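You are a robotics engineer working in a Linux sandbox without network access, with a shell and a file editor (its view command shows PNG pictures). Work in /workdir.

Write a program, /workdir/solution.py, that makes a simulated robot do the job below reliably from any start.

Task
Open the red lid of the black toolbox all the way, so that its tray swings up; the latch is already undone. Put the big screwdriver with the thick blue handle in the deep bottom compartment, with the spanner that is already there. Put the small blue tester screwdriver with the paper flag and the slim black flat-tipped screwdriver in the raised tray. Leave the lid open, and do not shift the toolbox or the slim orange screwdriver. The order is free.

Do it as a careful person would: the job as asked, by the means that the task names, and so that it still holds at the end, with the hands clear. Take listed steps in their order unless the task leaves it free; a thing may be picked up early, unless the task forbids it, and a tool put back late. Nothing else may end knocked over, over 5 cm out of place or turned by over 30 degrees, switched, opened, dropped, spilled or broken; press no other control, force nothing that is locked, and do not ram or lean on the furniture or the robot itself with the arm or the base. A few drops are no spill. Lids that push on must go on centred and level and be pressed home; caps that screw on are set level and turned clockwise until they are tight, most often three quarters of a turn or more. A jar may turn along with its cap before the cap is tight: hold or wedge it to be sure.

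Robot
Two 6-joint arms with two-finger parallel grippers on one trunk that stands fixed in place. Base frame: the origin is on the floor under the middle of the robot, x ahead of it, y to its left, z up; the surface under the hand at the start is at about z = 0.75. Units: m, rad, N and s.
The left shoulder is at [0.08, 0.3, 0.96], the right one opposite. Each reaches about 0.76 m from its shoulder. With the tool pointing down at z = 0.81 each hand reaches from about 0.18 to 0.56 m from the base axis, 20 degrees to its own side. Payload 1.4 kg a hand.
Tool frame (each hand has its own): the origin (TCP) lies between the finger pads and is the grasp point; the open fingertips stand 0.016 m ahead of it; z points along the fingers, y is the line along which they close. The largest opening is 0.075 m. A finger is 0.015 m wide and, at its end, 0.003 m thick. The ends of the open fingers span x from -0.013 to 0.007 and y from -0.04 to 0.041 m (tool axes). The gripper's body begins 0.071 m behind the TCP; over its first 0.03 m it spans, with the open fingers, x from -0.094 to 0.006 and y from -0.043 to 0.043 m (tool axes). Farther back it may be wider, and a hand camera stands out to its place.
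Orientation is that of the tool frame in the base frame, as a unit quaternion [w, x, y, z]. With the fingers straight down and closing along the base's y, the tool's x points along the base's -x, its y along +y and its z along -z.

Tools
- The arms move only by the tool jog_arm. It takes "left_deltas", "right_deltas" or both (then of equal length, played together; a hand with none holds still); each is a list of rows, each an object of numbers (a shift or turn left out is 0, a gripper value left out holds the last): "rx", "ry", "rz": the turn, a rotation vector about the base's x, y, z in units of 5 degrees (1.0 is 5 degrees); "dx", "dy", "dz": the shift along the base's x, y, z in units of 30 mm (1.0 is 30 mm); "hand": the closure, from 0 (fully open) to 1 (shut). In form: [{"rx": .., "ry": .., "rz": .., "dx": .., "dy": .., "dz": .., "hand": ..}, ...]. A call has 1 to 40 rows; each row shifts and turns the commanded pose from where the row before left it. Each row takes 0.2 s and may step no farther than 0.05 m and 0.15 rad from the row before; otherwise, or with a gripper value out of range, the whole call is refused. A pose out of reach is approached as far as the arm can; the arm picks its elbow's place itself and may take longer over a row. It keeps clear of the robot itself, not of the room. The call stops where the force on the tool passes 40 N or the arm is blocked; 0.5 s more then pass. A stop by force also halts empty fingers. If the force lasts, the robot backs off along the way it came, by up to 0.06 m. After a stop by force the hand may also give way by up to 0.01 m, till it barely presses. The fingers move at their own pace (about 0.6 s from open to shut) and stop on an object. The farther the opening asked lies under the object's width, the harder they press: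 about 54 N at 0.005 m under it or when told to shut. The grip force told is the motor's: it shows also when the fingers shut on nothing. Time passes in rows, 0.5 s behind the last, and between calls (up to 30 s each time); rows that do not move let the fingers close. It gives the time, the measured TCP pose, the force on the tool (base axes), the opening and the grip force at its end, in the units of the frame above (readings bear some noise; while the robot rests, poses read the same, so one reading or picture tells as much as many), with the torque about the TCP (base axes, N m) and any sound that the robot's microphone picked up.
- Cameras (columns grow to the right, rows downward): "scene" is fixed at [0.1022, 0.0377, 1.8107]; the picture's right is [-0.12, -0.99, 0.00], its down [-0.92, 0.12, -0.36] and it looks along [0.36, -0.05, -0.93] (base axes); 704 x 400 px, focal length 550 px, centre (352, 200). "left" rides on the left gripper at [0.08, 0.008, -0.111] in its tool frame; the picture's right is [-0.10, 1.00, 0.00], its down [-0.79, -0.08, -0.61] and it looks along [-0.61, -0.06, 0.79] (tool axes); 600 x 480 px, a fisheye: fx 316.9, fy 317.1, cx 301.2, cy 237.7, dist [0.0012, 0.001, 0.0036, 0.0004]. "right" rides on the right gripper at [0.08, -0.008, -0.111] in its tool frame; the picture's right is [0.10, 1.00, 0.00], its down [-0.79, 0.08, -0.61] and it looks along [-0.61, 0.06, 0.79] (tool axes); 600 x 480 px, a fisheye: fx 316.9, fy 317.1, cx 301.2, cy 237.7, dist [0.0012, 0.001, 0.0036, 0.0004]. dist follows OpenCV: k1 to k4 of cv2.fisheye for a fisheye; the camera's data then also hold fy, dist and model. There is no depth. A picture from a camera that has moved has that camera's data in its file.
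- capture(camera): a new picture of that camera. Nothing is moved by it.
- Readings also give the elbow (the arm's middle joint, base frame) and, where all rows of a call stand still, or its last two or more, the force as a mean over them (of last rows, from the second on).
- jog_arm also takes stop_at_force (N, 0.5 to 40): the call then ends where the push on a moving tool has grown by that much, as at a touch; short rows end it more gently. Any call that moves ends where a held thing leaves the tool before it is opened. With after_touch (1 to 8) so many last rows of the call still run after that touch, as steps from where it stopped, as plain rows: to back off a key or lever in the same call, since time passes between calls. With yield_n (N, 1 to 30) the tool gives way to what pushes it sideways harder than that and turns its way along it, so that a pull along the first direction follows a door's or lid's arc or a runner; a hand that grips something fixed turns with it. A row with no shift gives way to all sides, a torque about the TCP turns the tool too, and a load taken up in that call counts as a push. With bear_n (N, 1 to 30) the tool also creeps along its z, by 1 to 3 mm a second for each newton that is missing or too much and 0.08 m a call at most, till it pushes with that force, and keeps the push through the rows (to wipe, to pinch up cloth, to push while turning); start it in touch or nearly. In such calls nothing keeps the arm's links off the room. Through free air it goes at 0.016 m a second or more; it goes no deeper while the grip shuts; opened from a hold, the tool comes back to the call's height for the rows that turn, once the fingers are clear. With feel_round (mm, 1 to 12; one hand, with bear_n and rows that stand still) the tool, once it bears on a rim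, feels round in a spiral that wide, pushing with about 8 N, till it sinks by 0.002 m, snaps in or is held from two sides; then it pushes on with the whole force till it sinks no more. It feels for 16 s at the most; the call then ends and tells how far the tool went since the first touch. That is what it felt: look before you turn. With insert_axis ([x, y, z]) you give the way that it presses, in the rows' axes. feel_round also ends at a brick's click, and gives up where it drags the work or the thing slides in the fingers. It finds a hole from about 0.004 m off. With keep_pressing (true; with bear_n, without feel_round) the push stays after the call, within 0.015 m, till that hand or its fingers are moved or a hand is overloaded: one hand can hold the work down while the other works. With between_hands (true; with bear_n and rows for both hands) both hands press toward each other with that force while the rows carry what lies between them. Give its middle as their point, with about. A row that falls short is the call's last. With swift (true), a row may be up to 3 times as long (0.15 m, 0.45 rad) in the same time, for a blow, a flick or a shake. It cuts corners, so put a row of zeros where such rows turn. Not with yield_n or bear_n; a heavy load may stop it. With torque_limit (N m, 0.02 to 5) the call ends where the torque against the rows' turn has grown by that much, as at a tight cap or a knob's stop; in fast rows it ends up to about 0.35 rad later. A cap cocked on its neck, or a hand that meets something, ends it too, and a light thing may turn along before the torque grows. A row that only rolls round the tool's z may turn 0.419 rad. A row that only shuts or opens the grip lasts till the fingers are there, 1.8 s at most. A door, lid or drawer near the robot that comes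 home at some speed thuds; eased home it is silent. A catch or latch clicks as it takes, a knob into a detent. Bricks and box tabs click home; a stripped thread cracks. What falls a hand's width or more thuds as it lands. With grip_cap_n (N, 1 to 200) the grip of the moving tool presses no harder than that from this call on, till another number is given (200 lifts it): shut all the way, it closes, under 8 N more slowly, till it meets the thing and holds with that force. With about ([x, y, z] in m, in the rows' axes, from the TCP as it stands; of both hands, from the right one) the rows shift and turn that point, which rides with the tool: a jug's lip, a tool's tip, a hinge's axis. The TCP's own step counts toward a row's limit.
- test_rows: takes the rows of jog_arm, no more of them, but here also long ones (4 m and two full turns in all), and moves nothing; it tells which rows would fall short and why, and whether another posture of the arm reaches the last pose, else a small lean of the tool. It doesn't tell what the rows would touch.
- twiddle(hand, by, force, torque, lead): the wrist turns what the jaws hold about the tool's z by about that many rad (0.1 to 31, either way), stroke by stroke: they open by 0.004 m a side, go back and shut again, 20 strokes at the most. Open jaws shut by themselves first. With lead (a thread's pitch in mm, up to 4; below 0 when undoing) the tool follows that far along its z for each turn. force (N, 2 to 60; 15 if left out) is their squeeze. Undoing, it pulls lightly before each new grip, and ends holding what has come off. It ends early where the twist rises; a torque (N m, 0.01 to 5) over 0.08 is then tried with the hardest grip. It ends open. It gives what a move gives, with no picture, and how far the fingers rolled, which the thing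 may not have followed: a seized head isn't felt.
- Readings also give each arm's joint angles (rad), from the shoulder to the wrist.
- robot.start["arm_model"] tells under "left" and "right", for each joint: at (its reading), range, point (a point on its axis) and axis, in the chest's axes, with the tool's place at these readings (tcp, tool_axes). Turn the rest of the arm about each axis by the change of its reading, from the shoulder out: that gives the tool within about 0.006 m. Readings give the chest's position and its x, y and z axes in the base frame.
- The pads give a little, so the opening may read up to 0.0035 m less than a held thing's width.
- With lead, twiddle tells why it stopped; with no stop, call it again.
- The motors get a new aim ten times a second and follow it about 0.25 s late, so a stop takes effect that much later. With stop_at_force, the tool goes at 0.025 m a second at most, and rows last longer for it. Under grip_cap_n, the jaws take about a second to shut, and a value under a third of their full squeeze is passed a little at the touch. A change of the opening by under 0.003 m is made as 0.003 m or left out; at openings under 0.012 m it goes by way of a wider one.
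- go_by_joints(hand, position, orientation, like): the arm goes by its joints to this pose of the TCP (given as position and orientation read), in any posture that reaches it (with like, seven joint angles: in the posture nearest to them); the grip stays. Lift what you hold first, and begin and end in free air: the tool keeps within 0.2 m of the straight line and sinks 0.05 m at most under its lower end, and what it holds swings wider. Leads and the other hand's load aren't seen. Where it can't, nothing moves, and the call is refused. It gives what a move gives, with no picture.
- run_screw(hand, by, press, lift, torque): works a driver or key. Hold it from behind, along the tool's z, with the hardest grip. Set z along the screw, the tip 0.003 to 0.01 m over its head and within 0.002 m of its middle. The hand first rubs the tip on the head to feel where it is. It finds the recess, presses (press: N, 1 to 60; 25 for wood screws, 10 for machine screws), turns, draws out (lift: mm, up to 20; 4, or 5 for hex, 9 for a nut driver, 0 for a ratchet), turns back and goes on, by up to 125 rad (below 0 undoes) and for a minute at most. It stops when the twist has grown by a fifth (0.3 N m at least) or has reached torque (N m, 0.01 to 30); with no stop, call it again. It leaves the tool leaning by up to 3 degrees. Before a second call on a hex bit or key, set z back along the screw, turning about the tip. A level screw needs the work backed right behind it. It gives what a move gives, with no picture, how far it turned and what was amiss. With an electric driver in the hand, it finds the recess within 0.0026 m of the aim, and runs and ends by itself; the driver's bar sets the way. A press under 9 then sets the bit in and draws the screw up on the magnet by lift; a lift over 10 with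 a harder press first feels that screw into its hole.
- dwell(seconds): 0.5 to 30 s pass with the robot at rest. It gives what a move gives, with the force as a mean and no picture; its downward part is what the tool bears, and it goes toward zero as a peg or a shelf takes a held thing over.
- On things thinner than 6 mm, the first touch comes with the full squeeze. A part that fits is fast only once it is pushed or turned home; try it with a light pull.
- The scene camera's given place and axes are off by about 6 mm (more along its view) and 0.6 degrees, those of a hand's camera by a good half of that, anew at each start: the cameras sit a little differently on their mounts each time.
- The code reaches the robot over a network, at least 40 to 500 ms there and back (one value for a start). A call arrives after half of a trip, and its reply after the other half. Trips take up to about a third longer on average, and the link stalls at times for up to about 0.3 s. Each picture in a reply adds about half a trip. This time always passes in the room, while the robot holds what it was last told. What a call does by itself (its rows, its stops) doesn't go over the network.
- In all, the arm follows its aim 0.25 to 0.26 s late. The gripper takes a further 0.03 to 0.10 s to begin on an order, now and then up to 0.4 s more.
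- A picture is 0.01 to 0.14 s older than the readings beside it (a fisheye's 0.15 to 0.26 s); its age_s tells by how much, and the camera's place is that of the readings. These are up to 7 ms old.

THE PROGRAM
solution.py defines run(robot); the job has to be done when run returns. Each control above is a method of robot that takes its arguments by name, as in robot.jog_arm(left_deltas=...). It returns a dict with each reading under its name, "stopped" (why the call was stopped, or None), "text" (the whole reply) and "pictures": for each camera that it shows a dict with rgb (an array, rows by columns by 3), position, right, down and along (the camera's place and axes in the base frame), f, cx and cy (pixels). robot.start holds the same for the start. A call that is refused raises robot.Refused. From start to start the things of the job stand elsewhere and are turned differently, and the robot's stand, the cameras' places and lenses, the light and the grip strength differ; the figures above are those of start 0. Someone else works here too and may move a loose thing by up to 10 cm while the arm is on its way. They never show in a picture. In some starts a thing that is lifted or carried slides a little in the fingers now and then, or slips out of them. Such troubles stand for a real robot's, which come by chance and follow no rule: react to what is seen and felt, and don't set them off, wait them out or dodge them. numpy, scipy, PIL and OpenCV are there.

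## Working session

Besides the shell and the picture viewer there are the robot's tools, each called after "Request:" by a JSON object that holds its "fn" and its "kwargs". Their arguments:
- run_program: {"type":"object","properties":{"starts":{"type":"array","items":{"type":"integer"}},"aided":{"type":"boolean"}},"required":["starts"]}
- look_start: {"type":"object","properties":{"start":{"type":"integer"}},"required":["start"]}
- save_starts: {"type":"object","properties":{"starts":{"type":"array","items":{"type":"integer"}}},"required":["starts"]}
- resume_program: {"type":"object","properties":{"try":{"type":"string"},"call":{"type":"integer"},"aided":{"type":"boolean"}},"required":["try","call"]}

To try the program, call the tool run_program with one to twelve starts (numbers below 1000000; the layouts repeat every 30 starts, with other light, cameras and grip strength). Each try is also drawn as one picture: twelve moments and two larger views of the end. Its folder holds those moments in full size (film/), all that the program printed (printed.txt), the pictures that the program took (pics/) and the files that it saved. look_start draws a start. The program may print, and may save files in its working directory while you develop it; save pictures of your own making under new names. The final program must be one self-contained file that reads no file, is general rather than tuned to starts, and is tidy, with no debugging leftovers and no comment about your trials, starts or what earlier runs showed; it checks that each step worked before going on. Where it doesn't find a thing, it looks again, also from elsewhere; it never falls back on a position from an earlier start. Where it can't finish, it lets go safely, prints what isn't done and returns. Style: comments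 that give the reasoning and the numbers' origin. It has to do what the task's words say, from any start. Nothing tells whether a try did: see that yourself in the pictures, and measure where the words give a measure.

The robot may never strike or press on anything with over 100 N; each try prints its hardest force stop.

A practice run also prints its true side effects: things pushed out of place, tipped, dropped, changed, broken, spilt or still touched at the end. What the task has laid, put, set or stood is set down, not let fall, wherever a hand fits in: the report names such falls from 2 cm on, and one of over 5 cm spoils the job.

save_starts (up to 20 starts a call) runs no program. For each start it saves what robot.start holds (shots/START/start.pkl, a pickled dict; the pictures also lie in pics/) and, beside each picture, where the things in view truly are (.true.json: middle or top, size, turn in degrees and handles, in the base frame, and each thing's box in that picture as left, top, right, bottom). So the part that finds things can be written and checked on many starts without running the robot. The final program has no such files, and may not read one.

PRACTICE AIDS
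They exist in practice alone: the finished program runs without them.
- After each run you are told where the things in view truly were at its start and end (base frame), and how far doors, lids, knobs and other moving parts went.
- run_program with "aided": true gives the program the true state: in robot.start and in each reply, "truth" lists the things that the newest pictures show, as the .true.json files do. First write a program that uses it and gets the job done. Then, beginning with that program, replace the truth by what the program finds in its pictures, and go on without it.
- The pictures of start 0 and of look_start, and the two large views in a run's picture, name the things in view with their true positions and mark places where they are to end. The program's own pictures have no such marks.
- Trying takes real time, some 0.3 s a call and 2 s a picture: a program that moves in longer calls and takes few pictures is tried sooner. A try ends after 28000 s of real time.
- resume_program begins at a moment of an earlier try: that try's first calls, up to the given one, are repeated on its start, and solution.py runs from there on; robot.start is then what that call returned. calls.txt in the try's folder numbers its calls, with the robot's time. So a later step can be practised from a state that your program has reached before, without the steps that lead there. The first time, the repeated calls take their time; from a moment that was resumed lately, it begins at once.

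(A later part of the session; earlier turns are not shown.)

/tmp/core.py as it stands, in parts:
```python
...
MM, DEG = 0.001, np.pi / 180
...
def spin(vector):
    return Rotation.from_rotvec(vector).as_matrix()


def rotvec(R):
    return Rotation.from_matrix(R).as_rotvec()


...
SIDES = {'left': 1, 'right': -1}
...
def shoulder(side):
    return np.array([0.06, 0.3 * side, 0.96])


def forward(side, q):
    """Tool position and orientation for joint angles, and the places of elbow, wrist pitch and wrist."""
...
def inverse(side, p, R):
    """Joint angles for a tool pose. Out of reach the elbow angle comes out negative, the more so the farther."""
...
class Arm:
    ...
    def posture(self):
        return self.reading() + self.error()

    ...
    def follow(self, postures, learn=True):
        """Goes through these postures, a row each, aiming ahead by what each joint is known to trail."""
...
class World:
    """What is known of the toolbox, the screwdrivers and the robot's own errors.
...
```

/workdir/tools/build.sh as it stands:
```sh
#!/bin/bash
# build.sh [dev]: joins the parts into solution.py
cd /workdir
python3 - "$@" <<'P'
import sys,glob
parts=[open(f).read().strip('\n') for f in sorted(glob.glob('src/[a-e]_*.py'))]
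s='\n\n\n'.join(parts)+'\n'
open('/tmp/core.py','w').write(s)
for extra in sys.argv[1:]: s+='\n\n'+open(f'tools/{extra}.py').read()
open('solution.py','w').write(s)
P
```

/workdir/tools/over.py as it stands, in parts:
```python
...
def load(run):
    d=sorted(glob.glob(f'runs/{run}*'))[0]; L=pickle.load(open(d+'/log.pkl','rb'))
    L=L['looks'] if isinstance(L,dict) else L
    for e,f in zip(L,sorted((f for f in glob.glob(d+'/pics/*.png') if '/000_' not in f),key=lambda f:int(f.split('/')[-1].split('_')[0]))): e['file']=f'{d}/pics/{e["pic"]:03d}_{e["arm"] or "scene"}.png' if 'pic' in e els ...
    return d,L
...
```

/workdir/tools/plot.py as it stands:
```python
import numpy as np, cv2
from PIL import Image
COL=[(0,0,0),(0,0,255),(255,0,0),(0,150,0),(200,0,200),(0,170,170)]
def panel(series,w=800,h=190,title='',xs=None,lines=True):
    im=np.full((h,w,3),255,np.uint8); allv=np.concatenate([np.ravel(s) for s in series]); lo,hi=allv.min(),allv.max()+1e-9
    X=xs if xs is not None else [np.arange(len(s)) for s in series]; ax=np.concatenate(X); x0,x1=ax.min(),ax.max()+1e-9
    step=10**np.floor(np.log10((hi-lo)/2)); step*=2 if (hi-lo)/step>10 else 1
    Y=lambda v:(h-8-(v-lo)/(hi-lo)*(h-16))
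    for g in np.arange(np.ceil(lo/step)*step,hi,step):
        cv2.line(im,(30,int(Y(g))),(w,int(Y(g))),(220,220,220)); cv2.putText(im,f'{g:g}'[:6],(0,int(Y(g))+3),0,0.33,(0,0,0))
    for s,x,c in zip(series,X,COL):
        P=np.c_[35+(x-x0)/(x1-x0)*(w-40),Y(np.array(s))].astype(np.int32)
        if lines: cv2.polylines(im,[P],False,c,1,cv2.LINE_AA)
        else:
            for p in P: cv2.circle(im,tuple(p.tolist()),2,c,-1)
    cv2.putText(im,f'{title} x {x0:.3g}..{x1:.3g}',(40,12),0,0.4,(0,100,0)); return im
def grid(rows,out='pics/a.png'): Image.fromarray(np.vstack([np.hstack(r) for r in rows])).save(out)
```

View /workdir/pics/a.png

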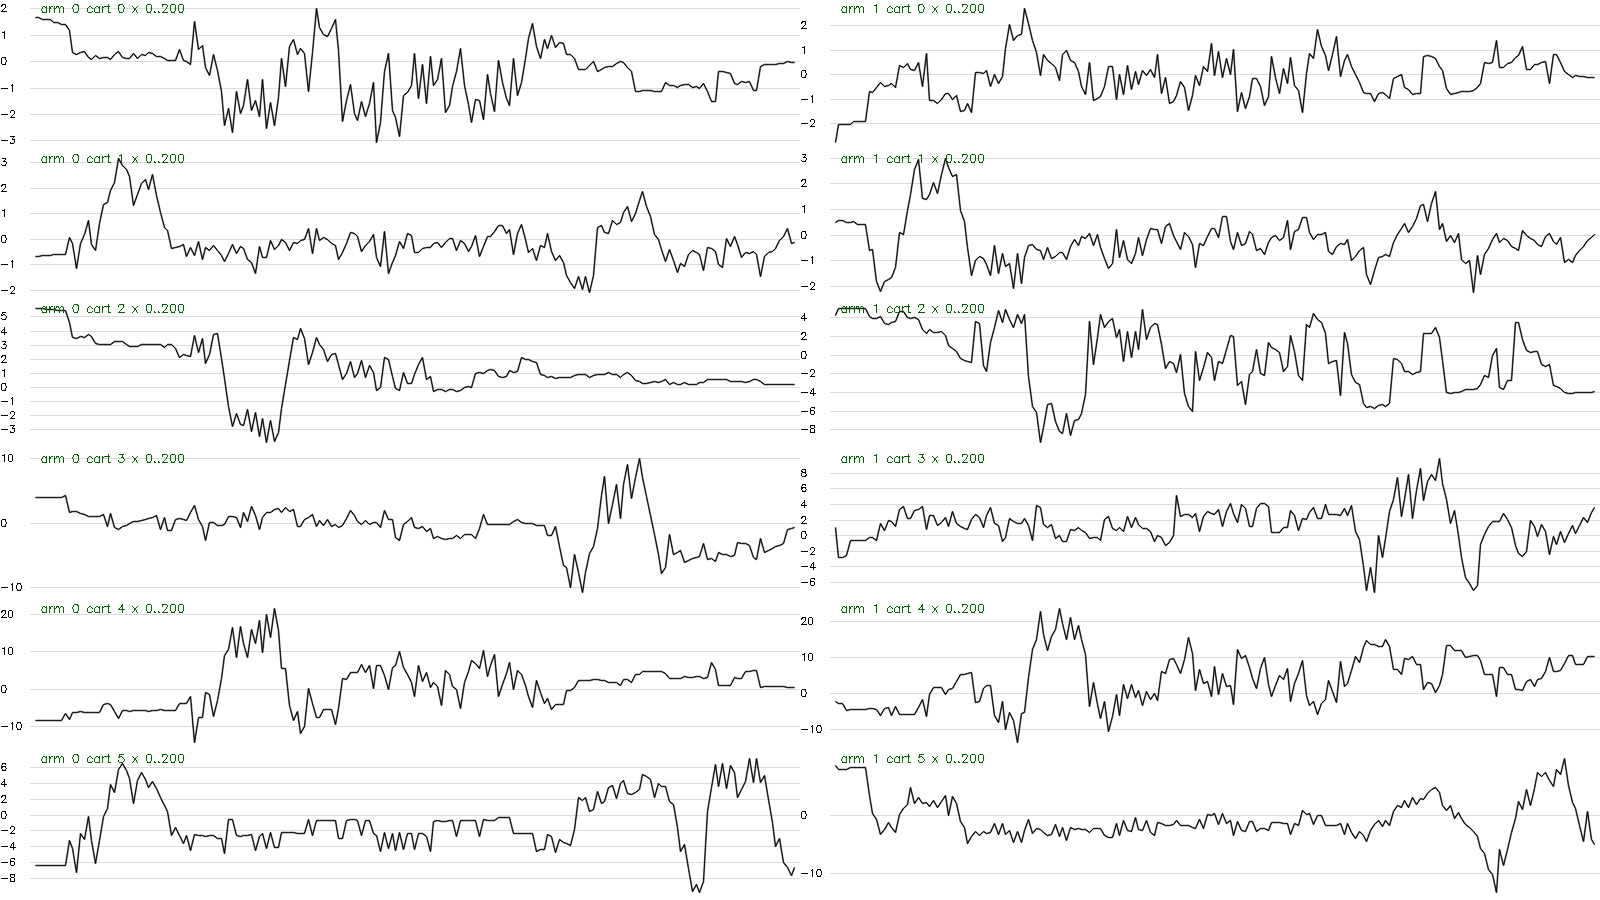

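```bash
cd /workdir; for r in 009_start0 010_start18 010_start25 010_start6 010_start19 010_start24; do echo == $r; grep -n -B9 -A1 "opening 0.0" runs/$r/printed.txt | cut -c1-150 | sed 's/^[0-9]*[-:]//'; done
```

```text
== 009_start0
[ 46   101s]     left rows 3 to [-93.8 242.7  27.6] off [-1.1 -1.2  0.8] [-0.  -0.1  0. ] F [-2.1 -0.1  2.2] w 45.0
[ 47   102s]     left rows 1 to [-93.8 242.7  27.6] off [-1.   1.2 -1.9] [0.1 0.1 0.2] F [-2.9  0.5  1.5] w 45.0
[ 48   104s]     left rows 1 to [-93.8 242.7  27.6] off [ 1.1 -0.6  0.7] [-0.2 -0.1 -0.3] F [ 0.2 -0.1 -2.7] w 45.0
[ 49   105s]     left rows 1 to [-90.9 242.7  22. ] off [1.3 0.9 1.4] [-0.1 -0.3  0. ] F [-2.7  1.1  0.5] w 45.0
[ 50   106s]     left rows 1 to [-90.9 242.7  19. ] off [-1.8  0.2 -0.6] [ 0.2  0.  -0.3] F [0.2 0.2 1.1] w 45.0
[ 51   107s]     left rows 1 to [-90.9 242.7  16. ] off [0.4 0.  0.4] [-0.2  0.  -0.1] F [-4.3  1.4  1.7] w 45.0
[ 52   109s]     left rows 1 to [-90.9 242.7  13. ] off [ 0.3 -0.1  1.1] [ 0.1 -0.2 -0.2] F [-0.2  0.1  2.4] w 45.0
[ 53   110s]     left rows 1 to [-90.9 242.7  10. ] off [-0.3  0.8  3. ] [-0.1 -0.1  0.1] F [-2.2 -0.2  3.7] w 45.0
[ 54   111s]     left rows 1 to [-90.9 242.7   7. ] off [-0.4 -0.7  5.7] [-0.2  0.1 -0.1] F [-5.5  2.2  5.7] w 45.0
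[ 55   112s]   opening 0.0 -> 26.0 force 53.9
[ 56   114s]     left rows 4 to [-98.5 242.   41.8] off [ 1.2 -1.1 -0.2] [-0.3 -0.1 -0.3] F [ 4.3 -1.  -1.8] w 26.0
-
[107   216s]     left rows 1 to [ 35.4 315.8  26.8] off [-1.   1.6  1.3] [ 0.  -0.1  0.1] F [ 5.7 -1.7 -1.2] w 29.9
[108   217s]     left rows 1 to [ 35.4 315.8  26.8] off [ 5.4 -2.3 14.1] [-0.2 -1.4 -0.1] F [-8.3  1.4  0.7] w 29.9
[109   218s]     left rows 2 to [ 35.4 315.8  26.8] off [2.  0.2 1. ] [-0.  -0.5  0.1] F [ 2.2 -0.3  1.7] w 29.9
[110   220s]     left rows 1 to [ 35.3 320.   21.6] off [-1.  -1.6  2.4] [0.1 0.  0.1] F [ 6.7 -2.5 -1.1] w 29.9
[111   221s]     left rows 1 to [ 35.3 320.   18.6] off [ 0.6 -0.9  1.5] [ 0.1 -0.2  0.3] F [-6.9  0.9  1.3] w 29.9
[112   222s]     left rows 1 to [ 35.3 320.   15.6] off [ 0.9 -0.9  2.6] [ 0.1 -0.2  0.3] F [-0.2 -0.9  1.8] w 29.9
[113   224s]     left rows 1 to [ 35.3 320.   12.6] off [-0.1 -0.5  1.3] [0.1 0.  0.2] F [ 0.  -1.1  1.8] w 29.9
[114   225s]     left rows 1 to [ 35.3 320.    9.6] off [ 0.1 -0.7  2.6] [0.1 0.  0.2] F [ 0.5 -1.2  2.1] w 29.9
[115   226s]     left rows 1 to [ 35.3 320.    6.6] off [ 0.  -0.7  5.3] [0.1 0.  0.2] F [-4.9  0.3  3.8] w 29.9
[116   227s]   opening 0.0 -> 10.7 force 54.5
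[117   229s]     left rows 4 to [ 35.7 308.7  39.9] off [-0.3  1.6  1.1] [-0.   0.1 -0.1] F [-1.7  1.1 -2.8] w 10.7
-
[137   292s] fit right open=True good 24 share 0.60 box err [-12.6   1.2   0.2] lid 120.0 tcp [ -48.2 -237.4   49.5] moved [-2.4 -0.5 -0.9] err [ 
[137   292s]   spot right blue teste 0.91 (array([ 470.1, -275. ,  757. ]), 235) err [-2.9 10.   1. ] 0.5 0.1s
[138   295s]     right rows 3 to [ -39.2 -221.3   26.9] off [-2.  -0.4  0.6] [-0.   0.5  0.1] F [-3.  -0.1  1.7] w 33.8
[139   296s]     right rows 1 to [ -39.2 -221.3   26.9] off [-0.3 -0.  -0.2] [ 0.1  0.2 -0. ] F [-2.5 -0.5  1. ] w 33.8
[140   297s]     right rows 1 to [ -36.3 -215.9   22.6] off [ 5.1 -0.1  2.3] [ 0.3 -1.  -0.3] F [-5.9  0.1  2.1] w 33.8
[141   298s]     right rows 1 to [ -36.3 -215.9   19.6] off [-0.4  0.   1.3] [ 0.1 -0.  -0. ] F [-0.5 -0.5  0.8] w 33.8
[142   300s]     right rows 1 to [ -36.3 -215.9   16.6] off [3.1 0.2 2.3] [ 0.2 -1.  -0. ] F [-0.8  0.3  1. ] w 33.8
[143   301s]     right rows 1 to [ -36.3 -215.9   13.6] off [0.7 0.  3.2] [ 0.1 -0.5  0.1] F [-3.5 -1.   1.7] w 33.8
[144   302s]     right rows 1 to [ -36.3 -215.9   10.6] off [1.  0.1 6.1] [ 0.2 -0.3 -0.4] F [-4.4 -1.   3.6] w 33.8
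[145   304s]   opening 0.0 -> 13.8 force 53.5
[146   306s]     right rows 4 to [ -42.8 -229.2   42.5] off [-1.1 -0.6 -1.1] [ 0.2  0.2 -0. ] F [ 3.   0.6 -2.1] w 13.5
== 010_start18
[ 63   164s] fit right open=True good 0 share 0.00 box err [-9.7 -0.6 -0.5] lid 120.0 tcp [-66.1 391.3  57.8] moved [0. 0. 0.] err [-3.4  1.2  3.3
[ 63   164s]   spot right big blue s 0.88 (array([389.3, 172.8, 762.5]), 170) err [-7.7  1.8  2.5] 0.7 0.1s
[ 64   166s]     right rows 3 to [-58.7 394.2  29.1] off [-1.5 -2.2 -0.5] [-0.3 -0.   0.1] F [-4.1 -6.3  0.7] w 45.1
[ 65   168s]     right rows 1 to [-58.7 394.2  29.1] off [1.4 2.7 0.9] [ 0.3 -0.1 -0.2] F [-4.  -5.4  0.9] w 45.1
[ 66   169s]     right rows 1 to [-58.7 394.2  29.1] off [-1.7 -2.7 -3.3] [-0.4  0.3 -0.2] F [ 3.8  6.8 -1.7] w 45.1
[ 67   170s]     right rows 1 to [-58.7 394.2  29.1] off [-0.1 -1.3 -0.3] [-0.3  0.2 -0.1] F [-1.4 -1.3 -1.2] w 45.1
[ 68   171s]     right rows 1 to [-54.2 395.8  24.1] off [-0.9 -2.1  1.2] [-0.2 -0.  -0.2] F [-5.6 -6.6  1.3] w 45.1
[ 69   173s]     right rows 1 to [-54.2 395.8  21.1] off [-0.7 -1.9  3.9] [-0.1 -0.  -0.1] F [-3.9 -4.7  3.6] w 45.1
[ 70   174s]     right rows 1 to [-54.2 395.8  18.1] off [-0.6 -1.9  6.7] [-0.1 -0.  -0.1] F [-4.8 -5.9  4.1] w 45.1
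[ 71   176s]   opening 0.0 -> 25.2 force 52.0
[ 72   178s]     right rows 4 to [-66.2 390.1  52.3] off [-0.   1.1 -2.2] [0.2 0.2 0.2] F [ 2.9  5.2 -2.3] w 25.2
-
[ 88   241s] fit right open=True good 0 share 0.00 box err [-10.8  -0.5  -0.9] lid 120.0 tcp [ 42.7 273.5  51.4] moved [0. 0. 0.] err [-6.4 -1.3  
[ 88   241s]   spot right slim black 0.76 (array([551.7,  70.1, 755.2]), 75) err [-8.3 -3.9  0.2] -1.5 0.1s
[ 89   243s]     right rows 3 to [ 53.1 277.   28.1] off [1.9 0.9 2. ] [ 0.  -0.2  0.5] F [-7.1 -5.5  0.8] w 30.2
[ 90   244s]     right rows 1 to [ 53.1 277.   28.1] off [-0.4  1.7  2.5] [-0.1 -0.2 -0.3] F [3.6 4.7 0.5] w 30.2
[ 91   246s]     right rows 1 to [ 53.1 277.   28.1] off [-0.6 -1.4 -2.5] [-0.1  0.  -0.1] F [ 2.   2.1 -2.3] w 30.2
[ 92   247s]     right rows 1 to [ 53.1 277.   28.1] off [-0.2 -0.5 -0.9] [-0.   0.1 -0.2] F [-5.4 -4.2  1.2] w 30.2
[ 93   248s]     right rows 1 to [ 58.2 279.1  23.4] off [-0.7  0.8  1.8] [ 0.   0.  -0.2] F [-8.2 -6.   0.6] w 30.2
[ 94   250s]     right rows 1 to [ 58.2 279.1  20.4] off [-0.7  0.9  4.4] [ 0.   0.  -0.2] F [1.1 1.3 1.4] w 30.2
[ 95   251s]     right rows 1 to [ 58.2 279.1  17.4] off [-0.5  0.9  7. ] [ 0.   0.  -0.2] F [1.3 1.8 2.7] w 30.2
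[ 96   252s]   opening 0.0 -> 9.0 force 51.8
[ 97   254s]     right rows 4 to [ 45.  274.8  51.1] off [2.1 0.3 0.4] [ 0.1 -0.1  0.3] F [ 4.1  3.1 -0.5] w 9.2
-
[114   299s]     right rows 1 to [ -96.7 -210.1   27.1] off [-3.2  3.5 -3.2] [0.2 0.6 0.2] F [-0.4 -0.7 -2. ] w 34.2
[115   300s]     right rows 1 to [ -96.7 -210.1   27.1] off [ 0.6 -1.3  1.5] [-0.  -0.3 -0.1] F [ 2.5 -1.8 -2.9] w 34.2
[116   302s]     right rows 1 to [ -96.7 -210.1   27.1] off [ 1.3 -0.1  1.1] [-0.3 -0.1  0.3] F [-3.9  0.9  1.8] w 34.2
[117   303s]     right rows 1 to [ -96.7 -210.1   27.1] off [ 1.3 -1.2  0.7] [-0.1 -0.1 -0.4] F [-0.6  0.2  1.2] w 34.2
[118   304s]     right rows 1 to [ -95.9 -210.4   21.2] off [-0.9  0.5 -1.2] [ 0.1  0.4 -0. ] F [-0.1  0.4  1.4] w 34.2
[119   306s]     right rows 1 to [ -95.9 -210.4   18.2] off [ 0.2  0.1 -0.4] [-0.   0.2  0.1] F [-0.1 -0.3  1.5] w 34.2
[120   307s]     right rows 1 to [ -95.9 -210.4   15.2] off [ 0.1 -0.7  0.2] [-0.   0.2 -0. ] F [0.8 0.9 2.3] w 34.2
[121   308s]     right rows 1 to [ -95.9 -210.4   12.2] off [ 0.1 -0.6  3. ] [-0.   0.2 -0. ] F [1.1 0.6 3.6] w 34.2
[122   310s]     right rows 1 to [ -95.9 -210.4    9.2] off [ 0.3 -0.3  5.8] [-0.   0.2 -0. ] F [ 1.2 -1.   5.3] w 34.2
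[123   311s]   opening 0.0 -> 14.0 force 52.1
[124   313s]     right rows 4 to [ -97.6 -210.    44.8] off [ 1.   1.7 -0.7] [ 0.3 -0.1  0. ] F [ 1.2  1.1 -2.6] w 13.7
== 010_start25
[ 38    95s] fit left open=True good 20 share 1.00 box err [-3.6  4.3 -0.2] lid 120.0 tcp [-41.8 223.2  54.6] moved [-3.1 -0.1 -1.4] err [ 10.2   4
[ 38    95s]   spot left big blue s 0.87 (array([541.5, 170.2, 762.5]), 98) err [ 3.5 -3.8  2.5] -1.3 0.1s
[ 39    97s]     left rows 4 to [-39.3 211.5  27.5] off [ 0.7  0.8 -0.7] [-0.2 -0.1 -0. ] F [-4.2  1.8  1.6] w 45.1
[ 40    99s]     left rows 1 to [-38.6 207.9  22.1] off [ 0.4 -1.5 -0.3] [ 0.2 -0.  -0.1] F [-7.   2.6  1.9] w 45.1
[ 41   100s]     left rows 1 to [-38.6 207.9  19.1] off [-2.9 -0.2  0.4] [ 0.4  0.6 -0.1] F [ 3.3 -0.7  0.4] w 45.1
[ 42   101s]     left rows 1 to [-38.6 207.9  16.1] off [-4.1  0.2 -1.2] [ 0.3  0.6 -0.2] F [-4.8  2.5  3. ] w 45.1
[ 43   102s]     left rows 1 to [-38.6 207.9  13.1] off [-3.6  0.5  1.8] [ 0.4  1.  -0.1] F [-8.   3.1  2.5] w 45.1
[ 44   104s]     left rows 1 to [-38.6 207.9  10.1] off [-4.1 -0.   4.4] [0.5 0.9 0. ] F [0.3 1.  5.2] w 45.1
[ 45   105s]     left rows 1 to [-38.6 207.9   7.1] off [-4.1 -0.1  7.4] [0.5 0.9 0.1] F [ 2.8 -0.2  5.8] w 45.1
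[ 46   106s]   opening 0.0 -> 26.4 force 52.9
[ 47   108s]     left rows 3 to [-43.8 216.6  43.1] off [-3.3 -4.3 -3.4] [0.1 0.7 0.1] F [-2.6  0.3 -1.9] w 26.4
-
[ 62   153s]     right rows 11 to [-197.9   43.2   55.3] off [-0.1  0.8  2.9] [-0.2  0.   0.2] F [-0.2 -0.9  1.1] w 45.1
[ 63   153s] fit right open=True good 14 share 0.30 box err [-6.4  0.9 -0.2] lid 120.0 tcp [-196.3   45.    60.2] moved [1.7 1.  2. ] err [ 3.  -5
[ 63   153s]   spot right big blue s 0.84 (array([362.2, -58.3, 762.5]), 227) err [2.2 4.7 2.5] 0.6 0.1s
[ 64   156s]     right rows 4 to [-197.7   43.2   27.4] off [0.6 0.7 3. ] [ 0.1 -0.  -0.2] F [-4.2 -4.   2.2] w 45.1
[ 65   157s]     right rows 1 to [-197.7   43.2   27.4] off [ 0.1 -0.8 -0.8] [ 0.1 -0.  -0.2] F [-0.7 -0.9  1.7] w 45.1
[ 66   158s]     right rows 1 to [-198.8   42.7   21.5] off [0.6 1.  2.6] [ 0.4 -0.1  0.6] F [ 0.8 -0.4  2. ] w 45.1
[ 67   160s]     right rows 1 to [-198.8   42.7   18.5] off [-0.1 -0.5  1.8] [-0.3 -0.4 -0.3] F [-2.9 -2.5  2.9] w 45.1
[ 68   161s]     right rows 1 to [-198.8   42.7   15.5] off [ 0.3 -0.8  4.6] [-0.1 -0.2  0.1] F [1.3 0.3 4. ] w 45.1
[ 69   162s]     right rows 1 to [-198.8   42.7   12.5] off [ 0.5 -0.8  7.3] [-0.1 -0.3 -0.2] F [-0.3  0.9  4.1] w 45.1
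[ 70   164s]   opening 0.0 -> 26.2 force 52.9
[ 71   165s]     right rows 4 to [-195.7   43.1   49.6] off [-5.6 -4.4 -7.3] [-1.1  1.   0.2] F [ 0.2 -1.6 -2.4] w 26.2
-
[ 85   209s] fit left open=True good 54 share 0.79 box err [-5.1  3.3 -0.2] lid 120.0 tcp [ 51.6 288.3  47.6] moved [-3.8 -3.3 -0.9] err [  5.    
[ 85   209s]   spot left slim black 0.90 (array([659.7, 209. , 755.2]), 131) err [ 3.7 -4.   0.2] -0.6 0.1s
[ 86   211s]     left rows 4 to [ 76.2 276.1  25.4] off [0.5 0.2 0.1] [-0.2 -0.6 -0. ] F [-8.   0.8  1.9] w 30.2
[ 87   213s]     left rows 1 to [ 81.6 270.9  22. ] off [-0.2  1.1  1.6] [-0.2  0.2 -0.2] F [-6.2  1.3  0.9] w 30.2
[ 88   214s]     left rows 1 to [ 81.6 270.9  19. ] off [-0.1  0.3 -1.5] [-0.3 -0.   0. ] F [1.1 0.1 1.9] w 30.2
[ 89   215s]     left rows 1 to [ 81.6 270.9  16. ] off [-1.   0.7  0.2] [-0.1  0.3  0.1] F [-0.5  0.   0.8] w 30.2
[ 90   216s]     left rows 1 to [ 81.6 270.9  13. ] off [-0.7  0.3  1.8] [-0.2 -0.3  0.1] F [6.9 0.8 4.3] w 30.2
[ 91   218s]     left rows 1 to [ 81.6 270.9  10. ] off [-0.5  0.3  4.9] [-0.1  0.   0.1] F [-8.3  1.3  2.7] w 30.2
[ 92   219s]     left rows 1 to [ 81.6 270.9   7. ] off [ 7.4 -0.3 10.7] [-0.2 -1.9  0. ] F [-1.   1.4  2. ] w 30.2
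[ 93   220s]   opening 0.0 -> 10.6 force 52.9
[ 94   222s]     left rows 4 to [ 74.7 283.8  40.6] off [ 0.3  4.9 -2.5] [-0.3  0.1  0.3] F [14.3 -1.3 -2. ] w 10.6
-
[110   271s]     right rows 1 to [-199.3 -174.4   27.2] off [11.5 -0.8  2.3] [ 0.  -1.3  0.2] F [-3.9  0.   1. ] w 30.0
[111   272s]     right rows 2 to [-199.3 -174.4   27.2] off [ 3.5 -0.5  3.7] [ 0.2 -0.8  0. ] F [ 3.1 -0.8 -1.1] w 30.0
[112   274s]     right rows 1 to [-199.3 -174.4   27.2] off [2.5 0.5 2.8] [-0.  -0.5 -0.2] F [ 0.2 -0.1  2.4] w 30.0
[113   275s]     right rows 1 to [-199.3 -174.4   27.2] off [-2.5 -0.  -2.9] [0.1 0.6 0.1] F [-1.4  0.6  1.3] w 30.0
[114   276s]     right rows 1 to [-199.3 -174.4   27.2] off [-7.1 -0.2 -0.9] [0.  1.8 0. ] F [ 0.2  0.3 -2.8] w 30.0
[115   278s]     right rows 1 to [-200.7 -172.8   21.4] off [ 1.  -0.3  1.7] [ 0.2 -0.1 -0.1] F [ 1.  -0.7  1.9] w 30.0
[116   279s]     right rows 1 to [-200.7 -172.8   18.4] off [-0.2 -0.2  1.7] [-0.  -0.1 -0.1] F [-1.2 -0.3  2.4] w 30.0
[117   280s]     right rows 1 to [-200.7 -172.8   15.4] off [ 0.1 -0.1  4.5] [-0.  -0.1 -0.1] F [-2.1  0.   3.6] w 30.0
[118   281s]     right rows 1 to [-200.7 -172.8   12.4] off [ 0.4 -0.   7.1] [-0.  -0.2 -0.1] F [-4.2 -1.   6.1] w 30.0
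[119   283s]   opening 0.0 -> 10.8 force 52.8
[120   284s]     right rows 4 to [-196.9 -176.8   49.1] off [-0.4  2.1  0.3] [-0.   0.1  0.3] F [ 0.9  0.5 -2. ] w 10.6
-
[136   334s]     right rows 3 to [  -5.2 -223.    28. ] off [ 3.5 -1.6  3.8] [ 0.1 -0.7 -0.1] F [0.7 0.  1.5] w 33.6
[137   335s]     right rows 1 to [  -5.2 -223.    28. ] off [ 0.3  0.1 -1.7] [ 0.2 -0.1  0.1] F [ 1.1 -1.1  0.6] w 33.6
[138   336s]     right rows 1 to [  -5.2 -223.    28. ] off [-4.1 -0.2 -0.6] [ 0.   0.9 -0.3] F [-8.4  0.8  0. ] w 33.6
[139   337s]     right rows 1 to [  -5.2 -223.    28. ] off [-1.6 -0.9  1.8] [0.1 0.3 0.4] F [-5.4  0.7  0.8] w 33.6
[140   339s]     right rows 1 to [  -5.2 -223.    28. ] off [ 1.  -0.4  0.7] [ 0.1 -0.3  0. ] F [1.1 1.4 1. ] w 33.6
[141   340s]     right rows 1 to [  -3.2 -222.7   22.2] off [-2.3 -0.3 -0.2] [0.1 0.2 0.2] F [-4.8  1.1  0.9] w 33.6
[142   341s]     right rows 1 to [  -3.2 -222.7   19.2] off [-2.2 -0.2  1. ] [0.1 0.2 0.2] F [-7.5  0.6  2.3] w 33.6
[143   342s]     right rows 1 to [  -3.2 -222.7   16.2] off [-2.2 -0.2  3.9] [0.1 0.2 0.2] F [-6.7 -0.2  2.5] w 33.6
[144   344s]     right rows 1 to [  -3.2 -222.7   13.2] off [-2.2 -0.2  6.7] [0.1 0.2 0.2] F [-6.6  0.3  3.4] w 33.6
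[145   345s]   opening 0.0 -> 13.7 force 53.2
[146   347s]     right rows 4 to [ -10.3 -223.7   49.4] off [ 0.4 -2.  -2.9] [-0.1  0.3 -0.3] F [ 3.3 -0.3 -1.3] w 13.4
== 010_start6
[ 40    90s]     right rows 3 to [-65.4 183.9  30.1] off [-0.6 -2.4 -0.4] [-0.5  0.2 -0.2] F [5.5 6.7 0. ] w 44.9
[ 41    91s]     right rows 1 to [-65.4 183.9  30.1] off [-1.8  0.5 -1.2] [-0.3  0.5  0.4] F [1.9 1.5 0. ] w 44.9
[ 42    93s]     right rows 1 to [-65.4 183.9  30.1] off [ 0.4 -1.  -3.7] [-0.1 -0.2  0.1] F [ 4.3  5.9 -0.3] w 44.9
[ 43    94s]     right rows 1 to [-65.4 183.9  30.1] off [4.5 4.6 7.1] [ 1.3 -0.8 -0.2] F [-2.7 -3.5  0.1] w 44.9
[ 44    95s]     right rows 1 to [-65.4 183.9  30.1] off [-0.5  1.4  0.1] [-0. -0. -0.] F [-5.1 -8.2  1.6] w 44.9
[ 45    96s]     right rows 1 to [-57.7 181.5  27.1] off [0.1 2.3 3.2] [ 0.2 -0.4 -0. ] F [ -9.6 -11.1   2.2] w 44.9
[ 46    97s]     right rows 1 to [-57.7 181.5  24.1] off [-0.7  0.4  2.2] [ 0.1 -0.1 -0.1] F [-4.4 -4.3  0.8] w 44.9
[ 47    98s]     right rows 1 to [-57.7 181.5  21.1] off [0.1 1.5 4.1] [ 0.1 -0.1 -0.1] F [-3.9 -3.9  1.4] w 44.9
[ 48   100s]     right rows 1 to [-57.7 181.5  18.1] off [0.7 1.7 6.4] [ 0.2 -0.3 -0. ] F [-1.4 -1.1  3.3] w 44.9
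[ 49   101s]   opening 0.0 -> 22.4 force 50.0
[ 50   102s]     right rows 4 to [-76.3 189.3  46.8] off [ 0.1 -4.  -9.3] [-0.6  0.4 -0.1] F [ 5.1  5.5 -2.2] w 22.4
-
[ 64   149s]   opening 30.4 -> 30.3 force 0.0
[ 64   149s]   route rows 15 room 25 0.8s
[ 65   153s]     left rows 15 to [ 65.5 281.9  47.1] off [2.6 1.5 5.6] [ 0.1 -0.9  0.2] F [ 6.  -1.3  0.3] w 30.3
[ 66   153s] fit left open=True good 71 share 0.73 box err [-16.6   5.1  -0.2] lid 120.0 tcp [ 63.9 272.5  49.9] moved [ -4.3 -10.9  -2.8] err [-1
[ 66   153s]   spot left slim black 0.89 (array([646.8, 116.2, 755.2]), 158) err [-9.2 -5.8  0.2] -0.4 0.1s
[ 67   156s]     left rows 4 to [ 86.8 265.8  25.2] off [-3.9  0.1 -5.9] [0.  0.9 0.2] F [-9.5  1.9  2.1] w 30.3
[ 68   157s]     left rows 1 to [ 86.8 265.8  25.2] off [-0.4  0.7 -0.2] [-0.1  0.2 -0.2] F [-1.5  0.6 -1.2] w 30.3
[ 69   158s]     left rows 1 to [ 93.7 263.   21.8] off [ 3.4 -1.1  4.2] [-0.3 -0.5 -0. ] F [-9.7  2.4  1.1] w 30.3
[ 70   159s]     left rows 1 to [ 93.7 263.   18.8] off [ 3.  -0.6  6.4] [-0.3 -0.5  0.3] F [ 0.3 -0.6 -0.1] w 30.3
[ 71   160s]   opening 0.0 -> 0.0 force 35.5
[ 72   162s]     left rows 3 to [ 79.1 269.4  48.5] off [ 0.7  0.9 -1.8] [0.2 0.  0.1] F [ 6.9 -2.1 -0.6] w 0.0
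== 010_start19
[ 42    88s] fit right open=True good 47 share 1.00 box err [-1.8  2.6  0.3] lid 120.0 tcp [-152.   155.9   54.9] moved [-1.6 -0.5 -1.1] err [ -1.2
[ 42    88s]   spot right big blue s 0.74 (array([499. , 162.4, 762.5]), 125) err [-1.   5.4  2.5] 4.1 0.1s
[ 43    90s]     right rows 4 to [-145.3  176.6   30.9] off [ 0.3 -3.  -1.3] [-0.5  0.2 -0.3] F [-0.7 -1.8  0.4] w 45.1
[ 44    91s]     right rows 1 to [-145.3  176.6   30.9] off [0.4 1.5 3.8] [ 0.  -0.4  0.4] F [-2.6 -3.3 -0.5] w 45.1
[ 45    92s]     right rows 1 to [-145.3  176.6   30.9] off [0.7 1.8 1.8] [ 0.5  0.1 -0.2] F [-9.7 -8.8  2. ] w 45.1
[ 46    93s]     right rows 1 to [-145.3  176.6   30.9] off [1.8 1.7 2.2] [ 0.3 -0.5  0.3] F [3.4 3.1 1.2] w 45.1
[ 47    94s]     right rows 1 to [-145.3  176.6   30.9] off [-0.2 -0.9 -4.1] [-0.2  0.1  0. ] F [0.4 0.7 0. ] w 45.1
[ 48    95s]     right rows 1 to [-145.3  176.6   30.9] off [-1.6 -1.7 -3.1] [-0.5  0.3  0.1] F [-1.8 -0.9 -1. ] w 45.1
[ 49    96s]     right rows 1 to [-143.8  182.3   26.4] off [4.4 1.5 8. ] [ 0.7 -0.8 -0.3] F [-5.7 -7.5  1.2] w 45.1
[ 50    97s]   opening 0.0 -> 0.0 force 41.8
[ 51    99s]     right rows 4 to [-143.6  169.1   60.2] off [-1.7  0.2 -7.7] [-0.2  0.6  0.3] F [ 6.4  6.8 -0.7] w 0.0
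== 010_start24
[ 39    82s]     right rows 4 to [-37.  232.2  29.2] off [-0.2  2.5  0.9] [0.1 0.  0.6] F [-3.9 -4.   2. ] w 45.1
[ 40    84s]     right rows 1 to [-37.  232.2  29.2] off [-1.9 -2.9 -3.5] [-0.4  0.3 -0. ] F [0.4 0.7 1.5] w 45.1
[ 41    85s]     right rows 1 to [-37.  232.2  29.2] off [-3.1 -0.5 -2. ] [-0.2  0.5 -0.4] F [-2.9 -3.9  0.7] w 45.1
[ 42    86s]     right rows 1 to [-37.  232.2  29.2] off [-1.  -0.7 -1.4] [0.1 0.4 0.2] F [-0.2  0.9 -1.5] w 45.1
[ 43    87s]     right rows 1 to [-37.  232.2  29.2] off [-0.8 -0.7 -1.1] [-0.1  0.4 -0. ] F [-1.3 -0.8 -1.3] w 45.1
[ 44    88s]     right rows 1 to [-34.  232.   23.6] off [1.2 1.9 3.4] [ 0.4 -0.5 -0.1] F [-3.5 -2.   1.9] w 45.1
[ 45    89s]     right rows 1 to [-34.  232.   20.6] off [1.3 1.6 2.1] [ 0.4 -0.5  0. ] F [-3.  -1.6  1.2] w 45.1
[ 46    90s]     right rows 1 to [-34.  232.   17.6] off [0.6 0.9 2.7] [ 0.3 -0.3 -0.1] F [-3.9 -2.   1.5] w 45.1
[ 47    91s]     right rows 1 to [-34.  232.   14.6] off [0.7 0.9 5.5] [ 0.3 -0.3 -0.1] F [-5.  -2.6  2.7] w 45.1
[ 48    92s]   opening 0.0 -> 25.5 force 50.5
[ 49    94s]     right rows 4 to [-41.  233.4  49.1] off [ 3.2  0.1 -3.5] [-0.  -0.   0.1] F [ 5.6  3.2 -1.6] w 25.5
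```

```bash
cd /workdir; cat > /tmp/j5.py <<'E'
import sys; sys.path.insert(0,'tools')
from over import *
from plot import *
from scipy.optimize import least_squares
np.set_printoptions(precision=1,suppress=True,linewidth=200)
D=[]
for ri,run in enumerate(sorted(glob.glob('runs/010_*'))):
    M=pickle.load(open(run+'/log.pkl','rb'))['moves']
    for m in M:
        if 'target' not in m or not m['learn']: continue
        side=SIDES[m['arm']]; p,R=m['aim']; C=[]
        for r in m['rows'][::-1]:
            C.append(inverse(side,p,R)); g=lambda k:r.get(k,0)
            p=p-0.03*np.array([g('dx'),g('dy'),g('dz')]); R=spin(-5*DEG*np.array([g('rx'),g('ry'),g('rz')]))@R
        C=np.array(C[::-1])
        D.append(dict(run=ri,side=side,C=C,q0=m['before'],q=m['after'],held=m['held']))
print(len(D))
rows=[]
for k in range(6):
    X=[];Y=[];S=[];U=[];E=[]
    for d in D:
        c=d['C'][:,k]; 
        # direction of last 60 mrad
        far=np.flatnonzero(abs(c-c[-1])>0.05)
        if not len(far) or d['q'][2]<0.8: continue
        s=np.sign(c[-1]-c[far[-1]])
        if (s*(c[far[-1]:]-c[-1])).max()>0.001: continue
        p,R,L=forward(d['side'],d['q']); com=p+R@np.array([-0.02,0,-0.12])
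        sh=shoulder(d['side']); u=np.array([np.cos(d['q'][0]),np.sin(d['q'][0]),0])
        lever=[(com-sh)@u,0.6*(com-sh)@u+0.4*(L[0]-sh)@u,(com-L[0])@u,(com-L[1])@u,d['q'][4],d['q'][5]][k]
        X.append(lever);Y.append((c[-1]-d['q'][k])*1e3);S.append(s);U.append(d['run']*2+(d['side']>0))
    X,Y,S,U=map(np.array,(X,Y,S,U))
    for s in (1,-1):
        m=S==s; b=np.polyfit(X[m],Y[m],1); r=Y[m]-np.polyval(b,X[m])
        print(k,s,m.sum(),'median',np.median(Y[m]).round(1),'fit',b,'sd',r.std().round(1),'by arm',np.array([np.median(r[U[m]==u]) for u in range(12) if (U[m]==u).sum()>3]))
    rows.append(panel([Y[S>0],Y[S<0]],xs=[X[S>0],X[S<0]],lines=False,title=f'joint {k}',w=500,h=300))
grid([rows[:3],rows[3:]])
E
OMP_NUM_THREADS=1 python3 /tmp/j5.py
```

```text
350
0 1 43 median 2.6 fit [-6.3  6.1] sd 8.7 by arm [-0.6  3.1 -1.8 -3.1]
0 -1 34 median -3.6 fit [-16.5   2.7] sd 3.3 by arm [-2.   3.8 -1.3  1.6  3.  -1.2]
1 1 35 median 12.1 fit [11.7  8.6] sd 8.1 by arm [-1.   0.7 -2.9  0.2  3. ]
1 -1 51 median -11.7 fit [-46.    0.3] sd 4.7 by arm [ 2.7 -2.  -6.  -0.8 -1.4  0.4 -0.7]
2 1 62 median 5.5 fit [159.4 -31.4] sd 15.6 by arm [-6.4 -0.4 41.4 -7.7  4.2 -7.7 -1.2]
2 -1 47 median -9.7 fit [ 90.1 -30.4] sd 18.7 by arm [-12.8  -2.8  -8.5  -3.8]
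3 1 46 median 3.0 fit [-1.9  3.5] sd 9.0 by arm [ 8.5 -2.3 -7.5 -2. ]
3 -1 96 median -8.4 fit [-1110.3    -7.2] sd 42.6 by arm [  1.4  -0.6 -34.1  68.4   3.2 -24.8   2.6  23.3]
4 1 14 median 5.6 fit [17.6  3.2] sd 16.3 by arm [-12.5]
4 -1 27 median -3.7 fit [ 0.5 -6.5] sd 12.1 by arm [4.3 2.7]
5 1 17 median 4.5 fit [0.3 4.1] sd 3.7 by arm [-0.1]
5 -1 30 median -4.1 fit [ 1.4 -2.8] sd 6.9 by arm [-3.3 -2.2  1.4]
```

View /workdir/pics/a.png

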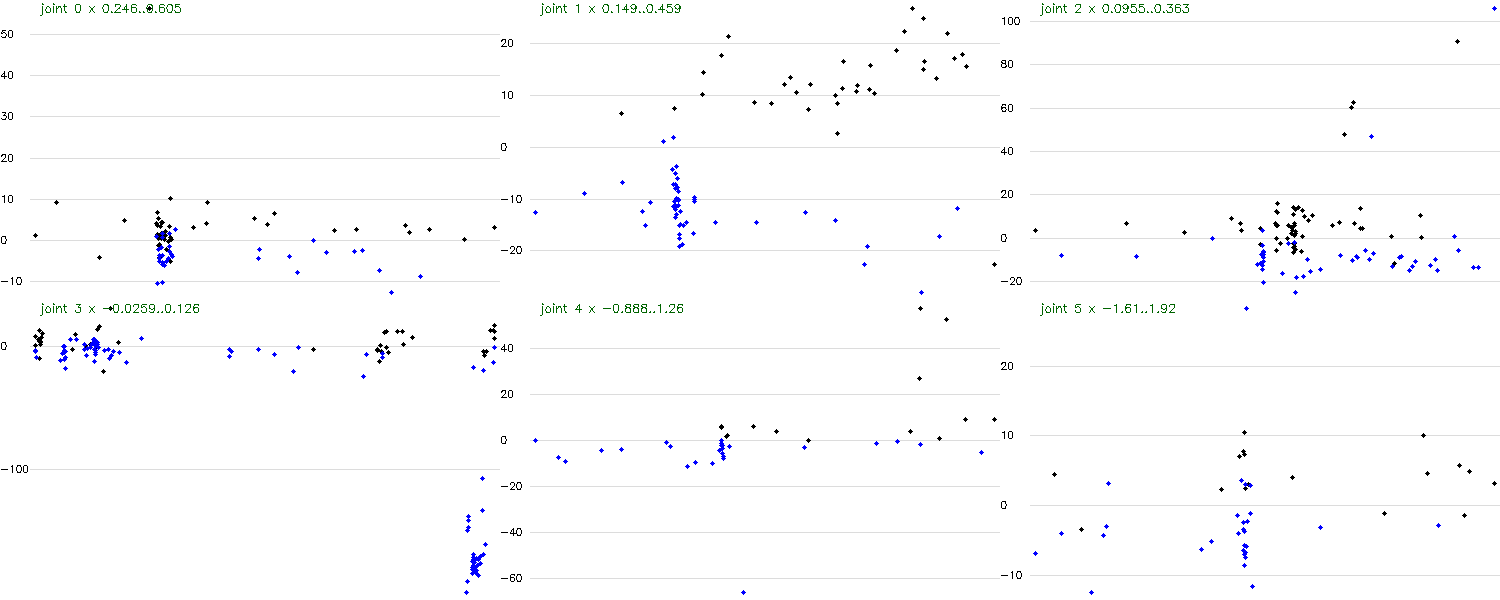

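```bash
cd /workdir; for r in 010_start1 010_start18 010_start19 010_start24 010_start25 010_start6; do echo $r; OMP_NUM_THREADS=1 python3 - $r <<'E'
import sys; sys.path.insert(0,'tools')
from over import *
np.set_printoptions(precision=2,suppress=True,linewidth=200)
M=pickle.load(open(f'runs/{sys.argv[1]}/log.pkl','rb'))['moves']
n=0
for m in M:
    if 'target' not in m: continue
    c=inverse(SIDES[m['arm']],*m['aim']); d=c-m['after']
    if abs(d).max()>0.05 and n<4: n+=1; print(' ',m['n'],m['arm'],'cmd',c,'q',m['after'],'F',m['force'])
E
done; sed -n 8,45p runs/010_start18/printed.txt | cut -c1-190
```

```text
010_start1
010_start18
  11 left cmd [-1.27  1.    1.56 -1.24  0.93  1.6 ] q [-1.26  0.97  1.51 -1.14  0.9   1.59] F [ 1.5 -1.8  2.5]
  12 left cmd [-1.27  1.02  1.59 -1.27  0.95  1.59] q [-1.26  0.97  1.51 -1.14  0.9   1.59] F [ 0.7 -1.1  1.9]
  17 left cmd [-1.11  0.72  0.53  1.07  0.4   1.58] q [-1.11  0.69  0.59  1.03  0.41  1.58] F [ 1.3 -3.4  2. ]
  19 left cmd [-1.3   1.03  1.5  -1.08  1.09  1.65] q [-1.28  1.    1.43 -0.94  1.03  1.64] F [-0.2  0.9  1.8]
010_start19
010_start24
010_start25
010_start6
[  6    13s] mount -1 support 144 [ 4.8  0.4 -5.6]
[  7    17s]     right rows 10 to [ 151.7 -630.2  209.9] off [ 0.2  1.5 -1.8] [-0.1 -0.1  0.1] F [ 0.3 -1.2 -0.2] w 75.0
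[  8    17s] fit scene open=False good 101 share 0.94 box err [  8.9 -11.9  -0.3] lid -0.0 0.0s
[  8    17s] fit scene open=True good 53 share 0.22 box err [-95.8 -13.   -0.4] lid -0.0 0.1s
[  8    17s]   spot scene big blue s 0.64 (array([409.4, 155.8, 762.5]), 170) err [ 12.4 -15.2   2.5] 1.0 0.2s
[  8    17s]   spot scene slim black 0.76 (array([570.2,  57.9, 755.2]), 76) err [ 10.2 -16.1   0.2] 0.1 0.4s
[  8    17s]   spot scene blue teste 0.67 (array([ 451.1, -455.9,  757. ]), 0) err [  7.1 -13.9   1. ] 0.4 0.2s
[  8    17s]   spot scene orange scr 0.56 (array([ 562.8, -639.5,  755.2]), 1) err [  4.8 -14.5   0.2] 0.9 0.4s
[  8    17s]   spot scene big blue s 0.64 (array([409.4, 155.8, 762.5]), 170) err [ 12.4 -15.2   2.5] 1.0 0.2s
[  8    17s]   spot scene blue teste 0.67 (array([ 451.1, -455.9,  757. ]), 0) err [  7.1 -13.9   1. ] 0.4 0.1s
[  8    17s]   spot scene orange scr 0.56 (array([ 562.8, -639.5,  755.2]), 1) err [  4.8 -14.5   0.2] 0.9 0.4s
[  8    17s]   spot scene big blue s 0.64 (array([409.4, 155.8, 762.5]), 170) err [ 12.4 -15.2   2.5] 1.0 0.2s
[  8    17s]   spot scene orange scr 0.56 (array([ 562.8, -639.5,  755.2]), 1) err [  4.8 -14.5   0.2] 0.9 0.4s
[  8    17s]   spot scene orange scr 0.56 (array([ 562.8, -639.5,  755.2]), 1) err [  4.8 -14.5   0.2] 0.9 0.3s
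[  8    17s] HOOK left [-18.2  89.6 -90. ] 0.0s
[  8    17s]   view cost 0.9 0.1s
[  8    17s]   route rows 37 room 105 0.3s
[  9    29s]     left rows 37 to [-151.3   49.6  280.9] off [ 1.1 -4.   6.3] [-1.1 -0.7 -0.2] F [-0.9 -0.2  0.8] w 75.0
[ 10    29s] fit left open=False good 158 share 0.96 box err [-5.7 -2.3 -0.3] lid -0.0 tcp [-133.8   42.7  270.9] moved [ 16.3  -2.9 -16.3] err [  4.9  15.   15.7  16.2  11.3 -12.9] 0.1s
[ 10    29s]   route rows 14 room 30 0.2s
[ 11    34s]     left rows 14 to [-140.1   -0.3  137.6] off [ 3.1 -9.8  1.5] [ 2.5  1.  -1. ] F [ 1.5 -1.8  2.5] w 75.0
[ 12    35s]     left rows 2 to [-140.1   -0.3  137.6] off [ 3.  -9.8  1.5] [ 2.5  1.  -1. ] F [ 0.7 -1.1  1.9] w 75.0
[ 13    36s] SETBACK the left arm did not get where it was sent
the left arm did not get where it was sent
[ 13    36s]   route rows 49 room 24 0.3s
[ 15    48s]     left rows 49 to [-335.8  855.8  209.9] off [-1.7  0.8 -6. ] [-0.   0.3 -0.4] F [ 0.9  0.  -1.2] w 75.0
[ 16    48s] fit scene open=False good 99 share 0.92 box err [-5.2 -2.2 -0.3] lid -0.0 0.0s
[ 16    48s] fit scene open=True good 7 share 0.03 box err [-151.4  -18.5    1.8] lid -0.0 0.1s
[ 16    48s]   spot scene big blue s 0.65 (array([392.7, 167.1, 762.5]), 170) err [-4.3 -3.9  2.5] 1.0 0.2s
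[ 16    48s]   spot scene slim black 0.75 (array([555.5,  68.7, 755.2]), 76) err [-4.5 -5.3  0.2] -0.2 0.4s
[ 16    48s]   spot scene blue teste 0.66 (array([ 436.5, -445.5,  757. ]), 1) err [-7.5 -3.5  1. ] 0.5 0.1s
[ 16    48s]   spot scene orange scr 0.56 (array([ 535.3, -628.6,  755.2]), 1) err [-22.7  -3.6   0.2] 1.2 0.3s
[ 16    48s]   spot scene big blue s 0.65 (array([392.7, 167.1, 762.5]), 170) err [-4.3 -3.9  2.5] 1.0 0.2s
[ 16    48s]   spot scene blue teste 0.66 (array([ 436.5, -445.5,  757. ]), 1) err [-7.5 -3.5  1. ] 0.5 0.1s
[ 16    48s]   spot scene orange scr 0.56 (array([ 535.3, -628.6,  755.2]), 1) err [-22.7  -3.6   0.2] 1.2 0.3s
[ 16    48s]   spot scene big blue s 0.65 (array([392.7, 167.1, 762.5]), 170) err [-4.3 -3.9  2.5] 1.0 0.1s
[ 16    48s]   spot scene orange scr 0.56 (array([ 535.3, -628.6,  755.2]), 1) err [-22.7  -3.6   0.2] 1.2 0.3s
[ 16    48s]   spot scene orange scr 0.56 (array([ 535.3, -628.6,  755.2]), 1) err [-22.7  -3.6   0.2] 1.2 0.3s
```

```bash
cd /workdir; cat > tools/e7.py <<'E'
import pickle
def run(robot):
    w = World(robot); L=[]
    a=w.arms[0]
    q0=np.array([0.0,0.3,1.2,0.0,0,0])
    a.follow(np.linspace(a.posture(),q0,25)[1:],learn=False)
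    def test(Q):
        rows=[]; p0,R0=a.aim
        for q in Q:
            p,R,_=forward(a.side,q)
            step = np.r_[(p - p0) / 0.03, rotvec(R @ R0.T) / (5 * DEG)]; p0,R0=p,R
            rows.append(dict(zip(('dx', 'dy', 'dz', 'rx', 'ry', 'rz'), step.tolist())))
        try: r=robot.test_rows(left_deltas=rows)
        except Exception as e: r={'text':'REFUSED '+str(e)}
        L.append((Q,r['text'])); return r
    for roll,ang in ((1.6,2.4),(0,3.14),(1.6,0.5)):
        d=np.array([np.cos(ang),np.sin(ang)]); d*=1.5/abs(d).max()
        Q=[q0+[0,0,0,0,0,roll*s] for s in np.linspace(0,1,6)[1:]]+[q0+[0,0,0,*(d*s),roll] for s in np.linspace(0,1,31)[1:]]
        r=test(Q); print({k:v for k,v in r.items() if k!='pictures'})
E
tools/build.sh e7
```

```text
(no output)
```

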